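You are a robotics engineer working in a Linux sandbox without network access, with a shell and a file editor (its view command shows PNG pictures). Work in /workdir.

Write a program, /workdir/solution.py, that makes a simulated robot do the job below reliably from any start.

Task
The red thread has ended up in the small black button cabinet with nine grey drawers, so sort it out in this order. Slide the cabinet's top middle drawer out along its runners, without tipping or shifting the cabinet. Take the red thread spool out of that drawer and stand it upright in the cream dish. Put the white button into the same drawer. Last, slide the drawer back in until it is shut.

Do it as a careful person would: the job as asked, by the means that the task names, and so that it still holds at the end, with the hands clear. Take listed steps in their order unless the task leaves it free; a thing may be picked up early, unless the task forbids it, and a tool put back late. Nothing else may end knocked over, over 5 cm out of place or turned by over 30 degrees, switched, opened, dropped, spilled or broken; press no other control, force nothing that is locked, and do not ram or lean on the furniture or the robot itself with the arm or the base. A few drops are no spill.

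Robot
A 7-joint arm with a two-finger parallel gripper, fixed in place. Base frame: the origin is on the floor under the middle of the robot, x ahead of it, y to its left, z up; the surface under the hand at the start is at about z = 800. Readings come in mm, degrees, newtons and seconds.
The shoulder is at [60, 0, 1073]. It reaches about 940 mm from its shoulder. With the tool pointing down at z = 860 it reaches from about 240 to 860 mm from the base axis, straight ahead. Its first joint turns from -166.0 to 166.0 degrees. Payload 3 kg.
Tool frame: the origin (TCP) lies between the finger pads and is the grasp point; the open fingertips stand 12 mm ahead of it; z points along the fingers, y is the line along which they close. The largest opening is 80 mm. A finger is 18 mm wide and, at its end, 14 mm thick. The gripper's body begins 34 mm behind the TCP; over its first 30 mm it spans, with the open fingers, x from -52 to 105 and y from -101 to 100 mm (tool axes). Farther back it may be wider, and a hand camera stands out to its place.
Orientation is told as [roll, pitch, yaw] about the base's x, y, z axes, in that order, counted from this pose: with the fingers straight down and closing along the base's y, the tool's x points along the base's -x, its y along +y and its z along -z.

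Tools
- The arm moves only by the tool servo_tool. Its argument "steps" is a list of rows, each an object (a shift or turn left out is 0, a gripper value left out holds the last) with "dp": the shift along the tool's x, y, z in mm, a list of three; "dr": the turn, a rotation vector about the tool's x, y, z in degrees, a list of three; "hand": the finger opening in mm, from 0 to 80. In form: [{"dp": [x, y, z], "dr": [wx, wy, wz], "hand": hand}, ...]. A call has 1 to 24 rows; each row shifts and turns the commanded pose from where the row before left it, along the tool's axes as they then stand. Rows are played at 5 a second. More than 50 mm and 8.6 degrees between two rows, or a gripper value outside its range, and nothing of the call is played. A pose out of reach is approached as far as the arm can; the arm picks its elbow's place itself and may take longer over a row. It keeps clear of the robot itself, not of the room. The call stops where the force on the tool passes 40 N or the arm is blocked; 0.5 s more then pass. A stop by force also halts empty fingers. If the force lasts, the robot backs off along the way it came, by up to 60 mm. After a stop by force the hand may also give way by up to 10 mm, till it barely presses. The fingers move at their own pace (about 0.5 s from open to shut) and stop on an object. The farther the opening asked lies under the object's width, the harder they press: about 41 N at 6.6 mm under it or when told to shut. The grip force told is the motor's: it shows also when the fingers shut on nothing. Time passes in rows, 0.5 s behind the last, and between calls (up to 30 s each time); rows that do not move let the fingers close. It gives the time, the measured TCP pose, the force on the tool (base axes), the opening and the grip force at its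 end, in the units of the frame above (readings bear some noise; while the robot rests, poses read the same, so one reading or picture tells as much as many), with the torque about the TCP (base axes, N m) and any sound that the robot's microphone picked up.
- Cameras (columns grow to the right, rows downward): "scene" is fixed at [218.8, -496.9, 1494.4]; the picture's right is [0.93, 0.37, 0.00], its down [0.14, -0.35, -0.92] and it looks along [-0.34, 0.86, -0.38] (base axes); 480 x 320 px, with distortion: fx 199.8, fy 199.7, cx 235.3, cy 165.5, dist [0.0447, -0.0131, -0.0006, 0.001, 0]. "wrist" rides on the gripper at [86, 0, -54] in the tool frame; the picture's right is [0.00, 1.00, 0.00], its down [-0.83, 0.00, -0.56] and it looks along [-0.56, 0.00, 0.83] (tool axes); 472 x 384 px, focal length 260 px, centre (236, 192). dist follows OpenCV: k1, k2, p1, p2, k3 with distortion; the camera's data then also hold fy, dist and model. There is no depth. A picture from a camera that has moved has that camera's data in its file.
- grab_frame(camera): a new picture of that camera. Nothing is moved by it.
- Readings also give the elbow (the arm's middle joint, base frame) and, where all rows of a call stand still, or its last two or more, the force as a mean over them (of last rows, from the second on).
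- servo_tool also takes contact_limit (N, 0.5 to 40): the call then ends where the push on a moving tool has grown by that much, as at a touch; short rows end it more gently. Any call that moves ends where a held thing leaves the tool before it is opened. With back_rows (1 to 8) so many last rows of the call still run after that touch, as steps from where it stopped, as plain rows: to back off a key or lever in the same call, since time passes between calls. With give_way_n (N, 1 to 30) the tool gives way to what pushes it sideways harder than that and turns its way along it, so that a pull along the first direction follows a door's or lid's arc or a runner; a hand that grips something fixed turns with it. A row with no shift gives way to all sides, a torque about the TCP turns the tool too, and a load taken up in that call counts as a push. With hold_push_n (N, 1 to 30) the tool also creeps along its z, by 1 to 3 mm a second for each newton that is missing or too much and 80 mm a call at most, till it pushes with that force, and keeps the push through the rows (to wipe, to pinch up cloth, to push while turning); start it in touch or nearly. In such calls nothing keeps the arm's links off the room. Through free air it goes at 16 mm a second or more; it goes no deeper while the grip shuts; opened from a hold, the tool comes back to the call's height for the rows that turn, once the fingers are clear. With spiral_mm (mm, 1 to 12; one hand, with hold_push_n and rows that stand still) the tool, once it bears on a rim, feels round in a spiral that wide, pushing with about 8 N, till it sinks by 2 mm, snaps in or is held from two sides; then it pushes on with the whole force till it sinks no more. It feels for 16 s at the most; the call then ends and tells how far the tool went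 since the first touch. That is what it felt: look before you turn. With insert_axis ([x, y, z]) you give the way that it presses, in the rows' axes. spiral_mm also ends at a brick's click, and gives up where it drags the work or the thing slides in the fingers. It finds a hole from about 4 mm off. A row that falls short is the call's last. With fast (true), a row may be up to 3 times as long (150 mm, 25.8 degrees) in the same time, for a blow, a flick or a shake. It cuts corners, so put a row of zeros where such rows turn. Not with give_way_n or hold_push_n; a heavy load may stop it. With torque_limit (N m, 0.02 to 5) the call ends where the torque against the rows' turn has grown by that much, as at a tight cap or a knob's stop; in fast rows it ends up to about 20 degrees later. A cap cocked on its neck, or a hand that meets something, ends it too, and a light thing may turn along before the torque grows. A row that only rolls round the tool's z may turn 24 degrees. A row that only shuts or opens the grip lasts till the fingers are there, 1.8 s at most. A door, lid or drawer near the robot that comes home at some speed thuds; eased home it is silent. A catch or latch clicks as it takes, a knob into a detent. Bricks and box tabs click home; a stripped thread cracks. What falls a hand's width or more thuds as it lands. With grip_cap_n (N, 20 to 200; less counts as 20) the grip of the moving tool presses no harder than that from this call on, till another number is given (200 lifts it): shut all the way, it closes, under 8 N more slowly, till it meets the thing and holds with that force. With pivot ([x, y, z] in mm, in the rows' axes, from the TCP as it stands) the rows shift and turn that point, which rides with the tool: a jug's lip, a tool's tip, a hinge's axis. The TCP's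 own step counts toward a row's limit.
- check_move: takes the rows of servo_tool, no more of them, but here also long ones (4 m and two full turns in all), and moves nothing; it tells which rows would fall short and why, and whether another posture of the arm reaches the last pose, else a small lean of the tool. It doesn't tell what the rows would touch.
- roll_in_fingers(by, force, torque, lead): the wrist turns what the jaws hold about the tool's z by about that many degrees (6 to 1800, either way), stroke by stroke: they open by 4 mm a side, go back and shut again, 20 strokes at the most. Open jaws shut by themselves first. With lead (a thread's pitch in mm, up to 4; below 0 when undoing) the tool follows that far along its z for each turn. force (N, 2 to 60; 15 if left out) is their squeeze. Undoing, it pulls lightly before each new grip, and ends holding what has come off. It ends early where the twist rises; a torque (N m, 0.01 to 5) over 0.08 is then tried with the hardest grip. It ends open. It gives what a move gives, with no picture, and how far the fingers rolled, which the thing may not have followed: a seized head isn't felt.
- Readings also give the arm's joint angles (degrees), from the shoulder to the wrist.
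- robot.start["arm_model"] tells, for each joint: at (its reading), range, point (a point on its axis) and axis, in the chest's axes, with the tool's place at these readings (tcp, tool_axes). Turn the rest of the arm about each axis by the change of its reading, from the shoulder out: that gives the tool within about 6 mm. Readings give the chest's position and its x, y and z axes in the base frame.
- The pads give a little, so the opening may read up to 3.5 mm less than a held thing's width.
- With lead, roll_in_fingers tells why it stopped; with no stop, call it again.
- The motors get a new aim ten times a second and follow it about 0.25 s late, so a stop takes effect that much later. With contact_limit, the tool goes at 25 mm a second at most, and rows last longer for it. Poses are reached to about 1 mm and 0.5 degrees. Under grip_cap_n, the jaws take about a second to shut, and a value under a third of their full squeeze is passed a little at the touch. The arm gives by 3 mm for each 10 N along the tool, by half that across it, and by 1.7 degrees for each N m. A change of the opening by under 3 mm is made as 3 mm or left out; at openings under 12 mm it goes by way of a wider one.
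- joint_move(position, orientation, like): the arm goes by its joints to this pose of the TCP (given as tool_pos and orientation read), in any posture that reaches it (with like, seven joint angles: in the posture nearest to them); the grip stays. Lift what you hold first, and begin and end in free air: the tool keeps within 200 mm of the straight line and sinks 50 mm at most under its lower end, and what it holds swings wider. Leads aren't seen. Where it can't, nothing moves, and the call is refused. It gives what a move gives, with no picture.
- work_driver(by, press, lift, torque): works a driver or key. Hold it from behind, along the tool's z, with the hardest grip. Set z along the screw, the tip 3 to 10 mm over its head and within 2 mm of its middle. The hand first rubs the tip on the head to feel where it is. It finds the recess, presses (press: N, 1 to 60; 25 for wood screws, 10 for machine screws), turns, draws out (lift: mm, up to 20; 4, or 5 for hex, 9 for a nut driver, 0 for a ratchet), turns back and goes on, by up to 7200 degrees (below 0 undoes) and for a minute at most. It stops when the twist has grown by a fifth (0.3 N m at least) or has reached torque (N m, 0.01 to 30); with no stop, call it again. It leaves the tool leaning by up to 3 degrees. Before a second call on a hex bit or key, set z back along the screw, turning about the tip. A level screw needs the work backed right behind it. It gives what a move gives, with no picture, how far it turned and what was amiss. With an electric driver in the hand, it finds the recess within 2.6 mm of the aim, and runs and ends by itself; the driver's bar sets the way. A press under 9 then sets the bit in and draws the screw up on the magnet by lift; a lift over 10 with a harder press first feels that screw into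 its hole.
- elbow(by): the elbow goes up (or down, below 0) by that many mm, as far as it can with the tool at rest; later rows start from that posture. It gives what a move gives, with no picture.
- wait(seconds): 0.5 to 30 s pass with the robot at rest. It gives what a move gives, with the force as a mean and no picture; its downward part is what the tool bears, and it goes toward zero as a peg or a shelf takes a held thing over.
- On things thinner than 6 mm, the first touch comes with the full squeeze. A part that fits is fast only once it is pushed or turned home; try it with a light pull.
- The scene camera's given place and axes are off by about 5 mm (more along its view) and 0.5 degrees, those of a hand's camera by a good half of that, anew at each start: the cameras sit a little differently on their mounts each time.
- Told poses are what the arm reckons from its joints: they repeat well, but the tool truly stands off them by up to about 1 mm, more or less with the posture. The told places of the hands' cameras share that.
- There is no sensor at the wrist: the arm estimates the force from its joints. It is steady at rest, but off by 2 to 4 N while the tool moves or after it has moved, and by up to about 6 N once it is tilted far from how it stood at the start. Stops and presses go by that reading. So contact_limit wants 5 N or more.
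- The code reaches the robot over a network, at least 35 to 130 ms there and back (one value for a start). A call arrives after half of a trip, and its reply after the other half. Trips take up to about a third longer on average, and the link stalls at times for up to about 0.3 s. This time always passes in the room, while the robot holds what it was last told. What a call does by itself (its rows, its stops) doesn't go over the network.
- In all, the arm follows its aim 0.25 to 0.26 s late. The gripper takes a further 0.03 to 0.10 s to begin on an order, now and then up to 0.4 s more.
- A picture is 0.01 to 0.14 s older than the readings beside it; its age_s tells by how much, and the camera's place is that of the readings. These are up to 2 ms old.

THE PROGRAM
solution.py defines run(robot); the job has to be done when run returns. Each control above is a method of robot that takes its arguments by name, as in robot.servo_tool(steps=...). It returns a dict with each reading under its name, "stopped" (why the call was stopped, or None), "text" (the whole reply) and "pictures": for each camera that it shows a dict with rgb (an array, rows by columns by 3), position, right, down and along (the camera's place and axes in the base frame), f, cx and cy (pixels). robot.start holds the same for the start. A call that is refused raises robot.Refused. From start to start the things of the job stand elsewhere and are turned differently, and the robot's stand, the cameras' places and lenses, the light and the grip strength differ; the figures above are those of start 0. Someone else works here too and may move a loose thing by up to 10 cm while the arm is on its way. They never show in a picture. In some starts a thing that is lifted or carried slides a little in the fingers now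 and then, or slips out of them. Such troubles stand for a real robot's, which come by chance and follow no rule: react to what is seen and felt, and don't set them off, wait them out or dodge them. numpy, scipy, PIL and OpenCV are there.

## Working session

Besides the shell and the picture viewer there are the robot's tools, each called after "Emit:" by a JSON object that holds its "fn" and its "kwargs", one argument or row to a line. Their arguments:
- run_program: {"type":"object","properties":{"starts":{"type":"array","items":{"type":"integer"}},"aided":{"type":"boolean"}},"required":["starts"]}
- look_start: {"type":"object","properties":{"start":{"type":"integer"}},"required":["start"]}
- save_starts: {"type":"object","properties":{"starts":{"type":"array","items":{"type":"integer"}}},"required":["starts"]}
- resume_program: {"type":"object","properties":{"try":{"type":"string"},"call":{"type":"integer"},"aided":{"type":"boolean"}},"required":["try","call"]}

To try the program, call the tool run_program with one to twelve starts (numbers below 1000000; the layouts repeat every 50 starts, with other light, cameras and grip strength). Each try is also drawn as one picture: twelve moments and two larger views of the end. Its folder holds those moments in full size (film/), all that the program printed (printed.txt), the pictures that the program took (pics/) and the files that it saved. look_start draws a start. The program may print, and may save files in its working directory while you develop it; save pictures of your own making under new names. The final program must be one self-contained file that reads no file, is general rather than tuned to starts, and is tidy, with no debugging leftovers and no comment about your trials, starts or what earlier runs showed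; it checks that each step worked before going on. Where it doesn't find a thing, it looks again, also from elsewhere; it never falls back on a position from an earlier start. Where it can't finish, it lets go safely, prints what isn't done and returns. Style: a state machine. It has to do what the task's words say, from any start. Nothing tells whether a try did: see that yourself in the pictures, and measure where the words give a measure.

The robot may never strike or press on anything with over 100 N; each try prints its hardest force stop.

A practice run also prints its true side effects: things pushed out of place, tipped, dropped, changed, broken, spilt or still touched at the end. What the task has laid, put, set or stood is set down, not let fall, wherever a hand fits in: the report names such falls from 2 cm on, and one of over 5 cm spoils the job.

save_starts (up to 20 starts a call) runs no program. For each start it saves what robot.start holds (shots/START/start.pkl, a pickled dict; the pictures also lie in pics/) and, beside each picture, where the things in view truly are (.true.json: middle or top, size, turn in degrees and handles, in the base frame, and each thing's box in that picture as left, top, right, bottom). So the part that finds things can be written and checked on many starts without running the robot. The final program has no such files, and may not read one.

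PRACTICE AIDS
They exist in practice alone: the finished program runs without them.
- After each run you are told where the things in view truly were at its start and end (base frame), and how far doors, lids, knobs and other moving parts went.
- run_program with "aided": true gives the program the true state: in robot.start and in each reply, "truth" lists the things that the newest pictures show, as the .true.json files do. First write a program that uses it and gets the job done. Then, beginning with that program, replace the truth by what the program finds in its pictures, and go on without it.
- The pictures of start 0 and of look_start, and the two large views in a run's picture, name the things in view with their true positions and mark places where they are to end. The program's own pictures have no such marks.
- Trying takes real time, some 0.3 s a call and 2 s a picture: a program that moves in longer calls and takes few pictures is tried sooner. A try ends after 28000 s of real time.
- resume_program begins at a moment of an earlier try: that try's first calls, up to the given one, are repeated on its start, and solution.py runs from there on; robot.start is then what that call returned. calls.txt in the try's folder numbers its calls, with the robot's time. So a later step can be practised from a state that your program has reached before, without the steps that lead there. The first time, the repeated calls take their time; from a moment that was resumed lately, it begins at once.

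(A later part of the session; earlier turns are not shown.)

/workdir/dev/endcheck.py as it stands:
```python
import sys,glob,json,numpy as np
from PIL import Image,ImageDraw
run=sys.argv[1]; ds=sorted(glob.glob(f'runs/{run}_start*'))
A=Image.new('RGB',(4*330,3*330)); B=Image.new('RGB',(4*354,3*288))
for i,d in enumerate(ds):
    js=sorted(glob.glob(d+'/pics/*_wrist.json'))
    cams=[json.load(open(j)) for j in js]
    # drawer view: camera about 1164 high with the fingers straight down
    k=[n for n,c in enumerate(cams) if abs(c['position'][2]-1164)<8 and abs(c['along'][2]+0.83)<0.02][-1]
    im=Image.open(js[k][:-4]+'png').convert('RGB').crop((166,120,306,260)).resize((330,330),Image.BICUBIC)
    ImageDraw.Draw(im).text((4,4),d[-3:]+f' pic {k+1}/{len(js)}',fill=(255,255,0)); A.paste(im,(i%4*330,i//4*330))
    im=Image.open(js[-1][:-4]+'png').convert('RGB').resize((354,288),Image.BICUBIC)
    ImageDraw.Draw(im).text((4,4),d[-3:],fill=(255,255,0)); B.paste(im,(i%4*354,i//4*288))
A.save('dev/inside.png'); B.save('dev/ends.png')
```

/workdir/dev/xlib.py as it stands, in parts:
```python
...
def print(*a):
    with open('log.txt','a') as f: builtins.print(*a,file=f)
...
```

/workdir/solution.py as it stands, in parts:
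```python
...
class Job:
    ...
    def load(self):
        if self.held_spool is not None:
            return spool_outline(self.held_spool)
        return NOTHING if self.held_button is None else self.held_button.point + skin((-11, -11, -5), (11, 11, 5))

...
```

View /workdir/dev/inside.png

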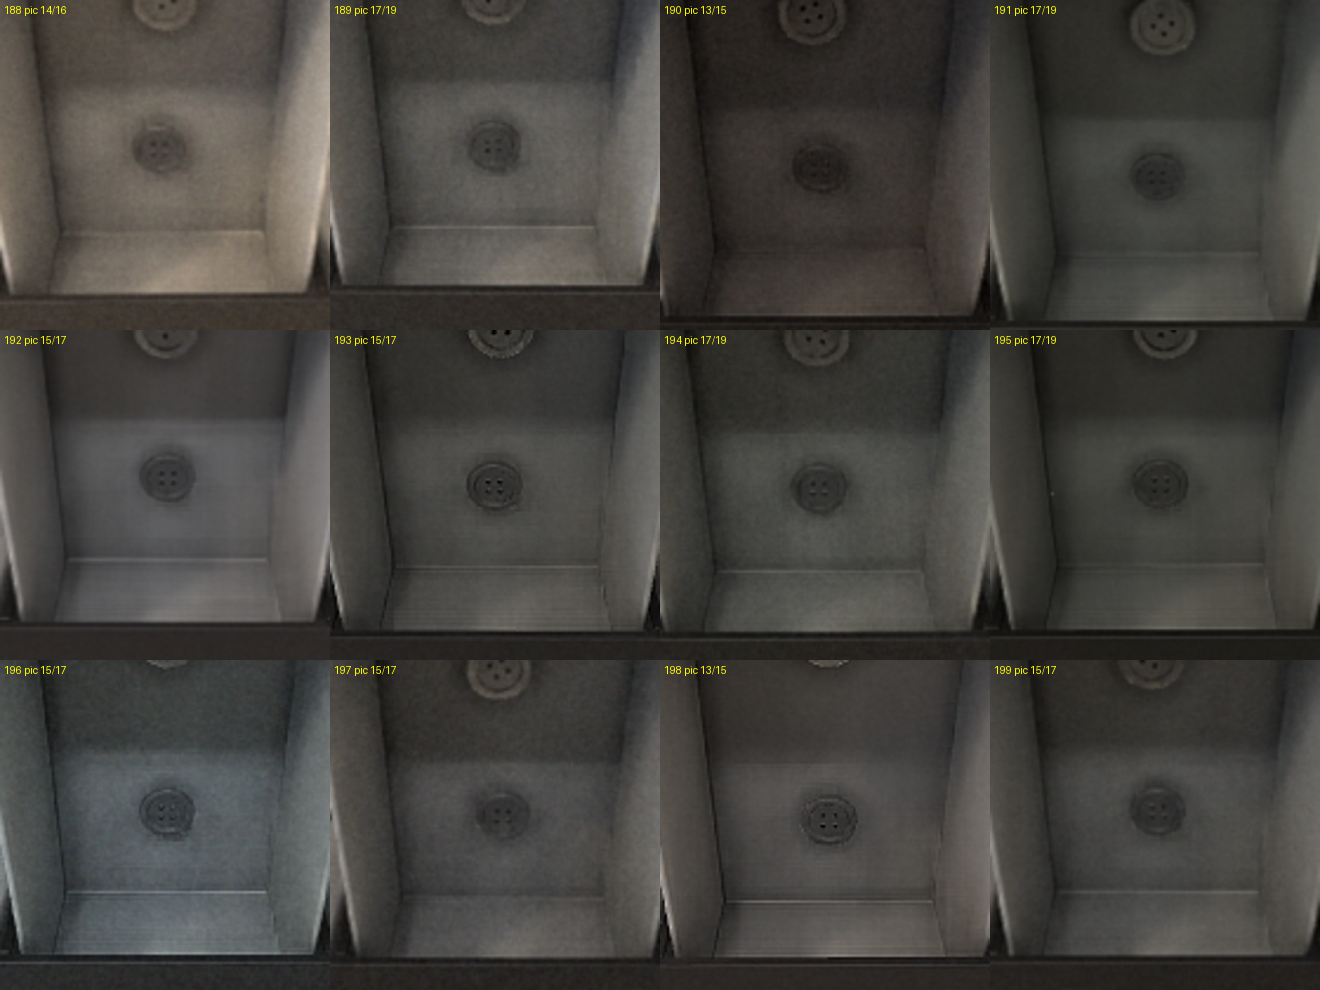

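View /workdir/dev/ends.png

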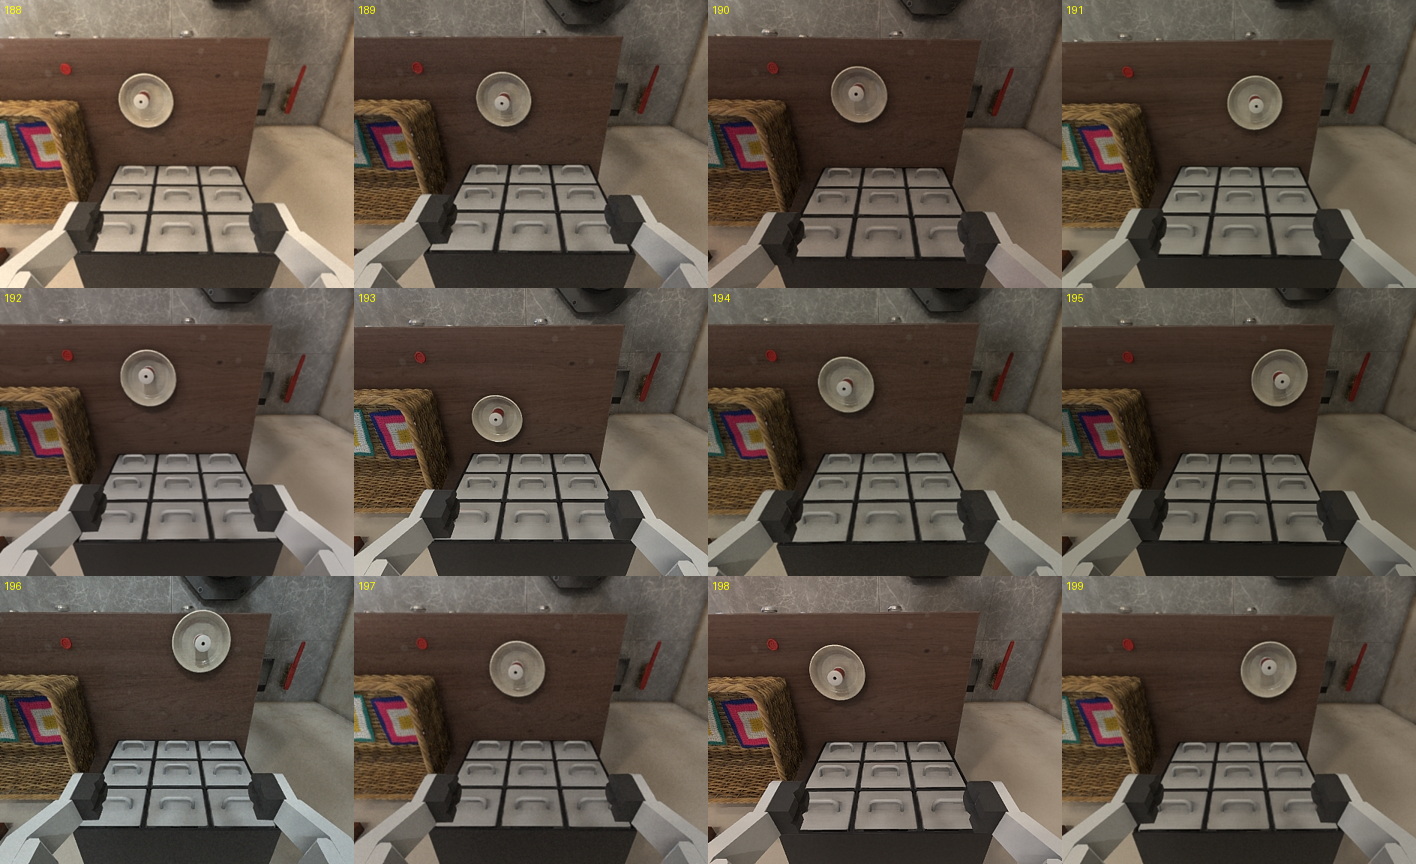

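```bash
cd /workdir; sed -i 's/crop((166,120,306,260))/crop((151,55,321,225))/' dev/endcheck.py; python3 dev/endcheck.py 045; cat runs/045_start*/printed.txt | sort | uniq -c; md5sum solution.py runs/045_start199/solution.py
python3 - <<'E'
import glob,json
for d in sorted(glob.glob('/workdir/runs/045_start*')):
    cams=[json.load(open(j)) for j in sorted(glob.glob(d+'/pics/*_wrist.json'))][2:]
    print(d[-3:],' '.join(f"{c['position'][2]:.0f}" for c in cams))
E
```

```text
     12 Done: the spool stands in the dish, the white button is in the drawer, and the drawer is shut.
63bdf6d2ec1806364309020a723b469c  solution.py
63bdf6d2ec1806364309020a723b469c  runs/045_start199/solution.py
188 1344 1215 1048 1043 1216 1164 1119 954 1216 927 1217 1164 1046 1218
189 1344 1217 893 1216 1048 1042 1216 1120 943 915 920 1215 928 1216 1165 1045 1216
190 1344 1216 1045 1043 1216 1119 952 1215 927 1214 1163 1046 1217
191 1344 1215 891 1216 1047 1043 1216 1119 944 915 920 1215 926 1216 1163 1046 1216
192 1344 1217 884 1218 1048 1041 1216 1121 952 1216 927 1216 1165 1045 1216
193 1344 1213 1046 1042 1215 1118 944 868 876 1215 926 1215 1162 1046 1217
194 1344 1215 884 1217 1047 1044 1216 1120 944 894 900 1215 927 1217 1165 1048 1217
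195 1344 1214 875 1216 1048 1042 1217 1118 953 1216 926 1215 927 1215 1165 1045 1217
196 1344 1214 926 1215 1048 1041 1215 1119 952 1216 902 1216 1163 1046 1214
197 1344 1215 1048 1043 1215 1119 944 914 920 1215 927 1215 1164 1046 1216
198 1344 1216 1047 1042 1216 1120 951 1215 882 1217 1164 1045 1217
199 1344 1215 866 1215 1047 1041 1214 1118 952 1215 925 1215 1163 1045 1215
```

View /workdir/dev/inside.png

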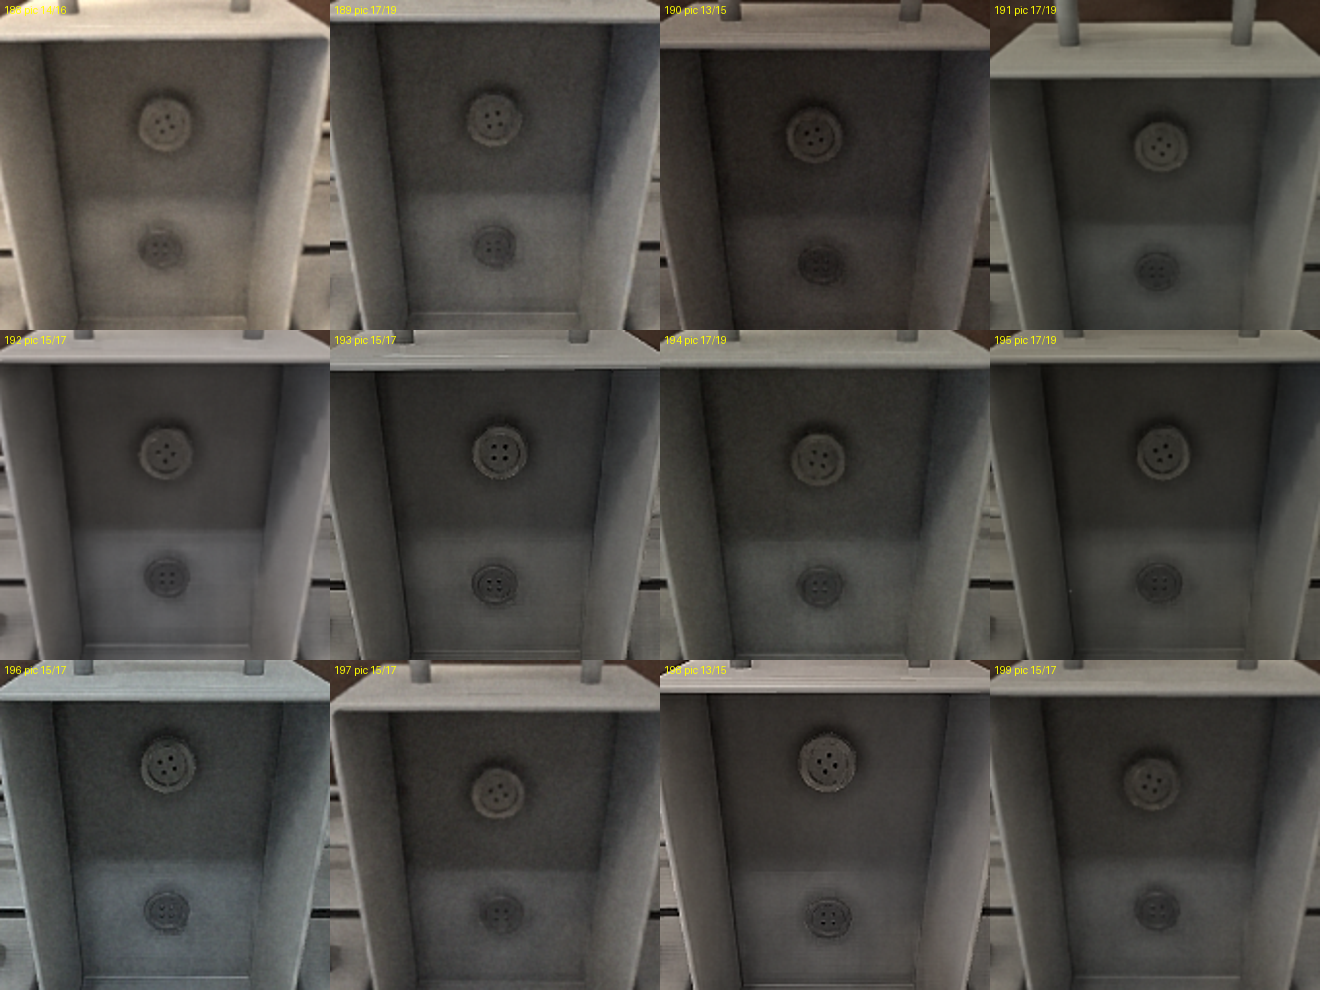

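```bash
cd /workdir; python3 - <<'E'
import glob
from PIL import Image,ImageDraw
ps=sorted(glob.glob('/workdir/runs/045_start195/pics/*_wrist.png'))[11:15]
A=Image.new('RGB',(2*472,2*384))
for i,p in enumerate(ps):
    im=Image.open(p).convert('RGB'); ImageDraw.Draw(im).text((4,4),p[-13:],fill=(255,255,0)); A.paste(im,(i%2*472,i//2*384))
A.save('/workdir/dev/m.png')
E
sed -n 64,102p runs/045_start195/calls.txt | tr '\n' ';'
```

```text
64 86.9 s servo_tool;65 88.2 s servo_tool;66 89.2 s servo_tool;67 89.3 s grab_frame;68 91.5 s servo_tool;69 92.5 s servo_tool;70 92.5 s grab_frame;71 93.3 s servo_tool;72 94.9 s servo_tool;73 95.9 s servo_tool;74 98.3 s servo_tool;75 99.7 s servo_tool;76 100.5 s servo_tool;77 101.4 s servo_tool;78 102.4 s servo_tool;79 103.8 s servo_tool;80 104.8 s servo_tool;81 106.9 s servo_tool;82 108.1 s servo_tool;83 108.1 s grab_frame;84 110.5 s servo_tool;85 111.5 s servo_tool;86 111.6 s grab_frame;87 112.4 s servo_tool;88 114.0 s servo_tool;89 115.0 s servo_tool;90 117.3 s servo_tool;91 118.8 s servo_tool;92 119.5 s servo_tool;93 120.5 s servo_tool;94 121.3 s servo_tool;95 122.4 s servo_tool;96 124.2 s servo_tool;97 126.4 s servo_tool;98 127.4 s servo_tool;99 128.8 s servo_tool;100 130.4 s servo_tool;101 131.9 s servo_tool;102 132.9 s servo_tool;
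```

View /workdir/dev/m.png

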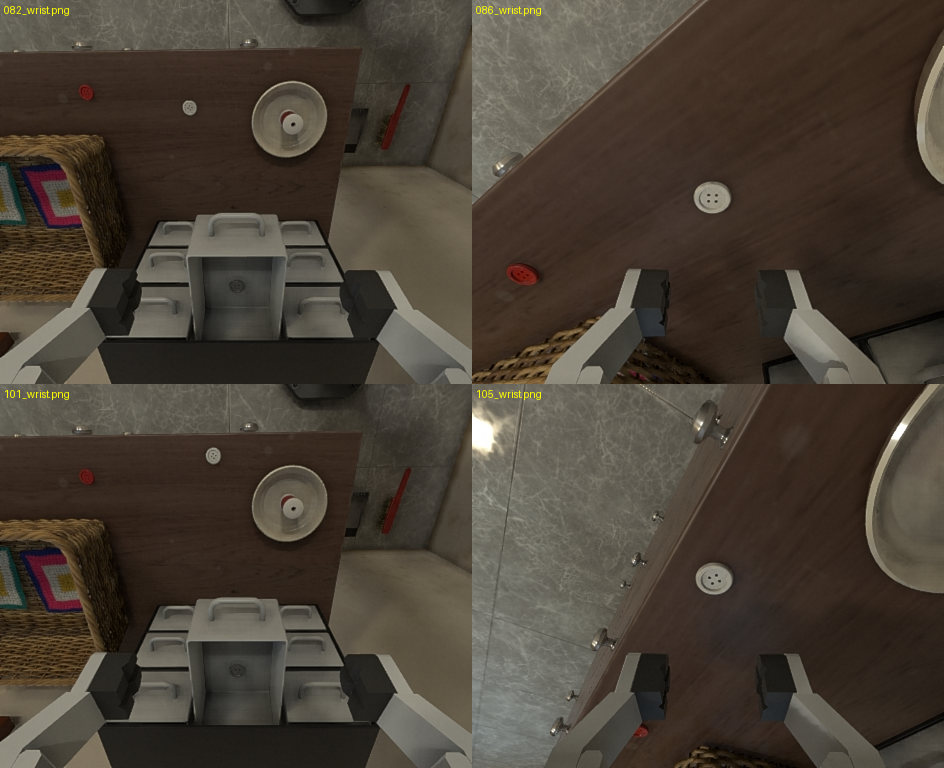

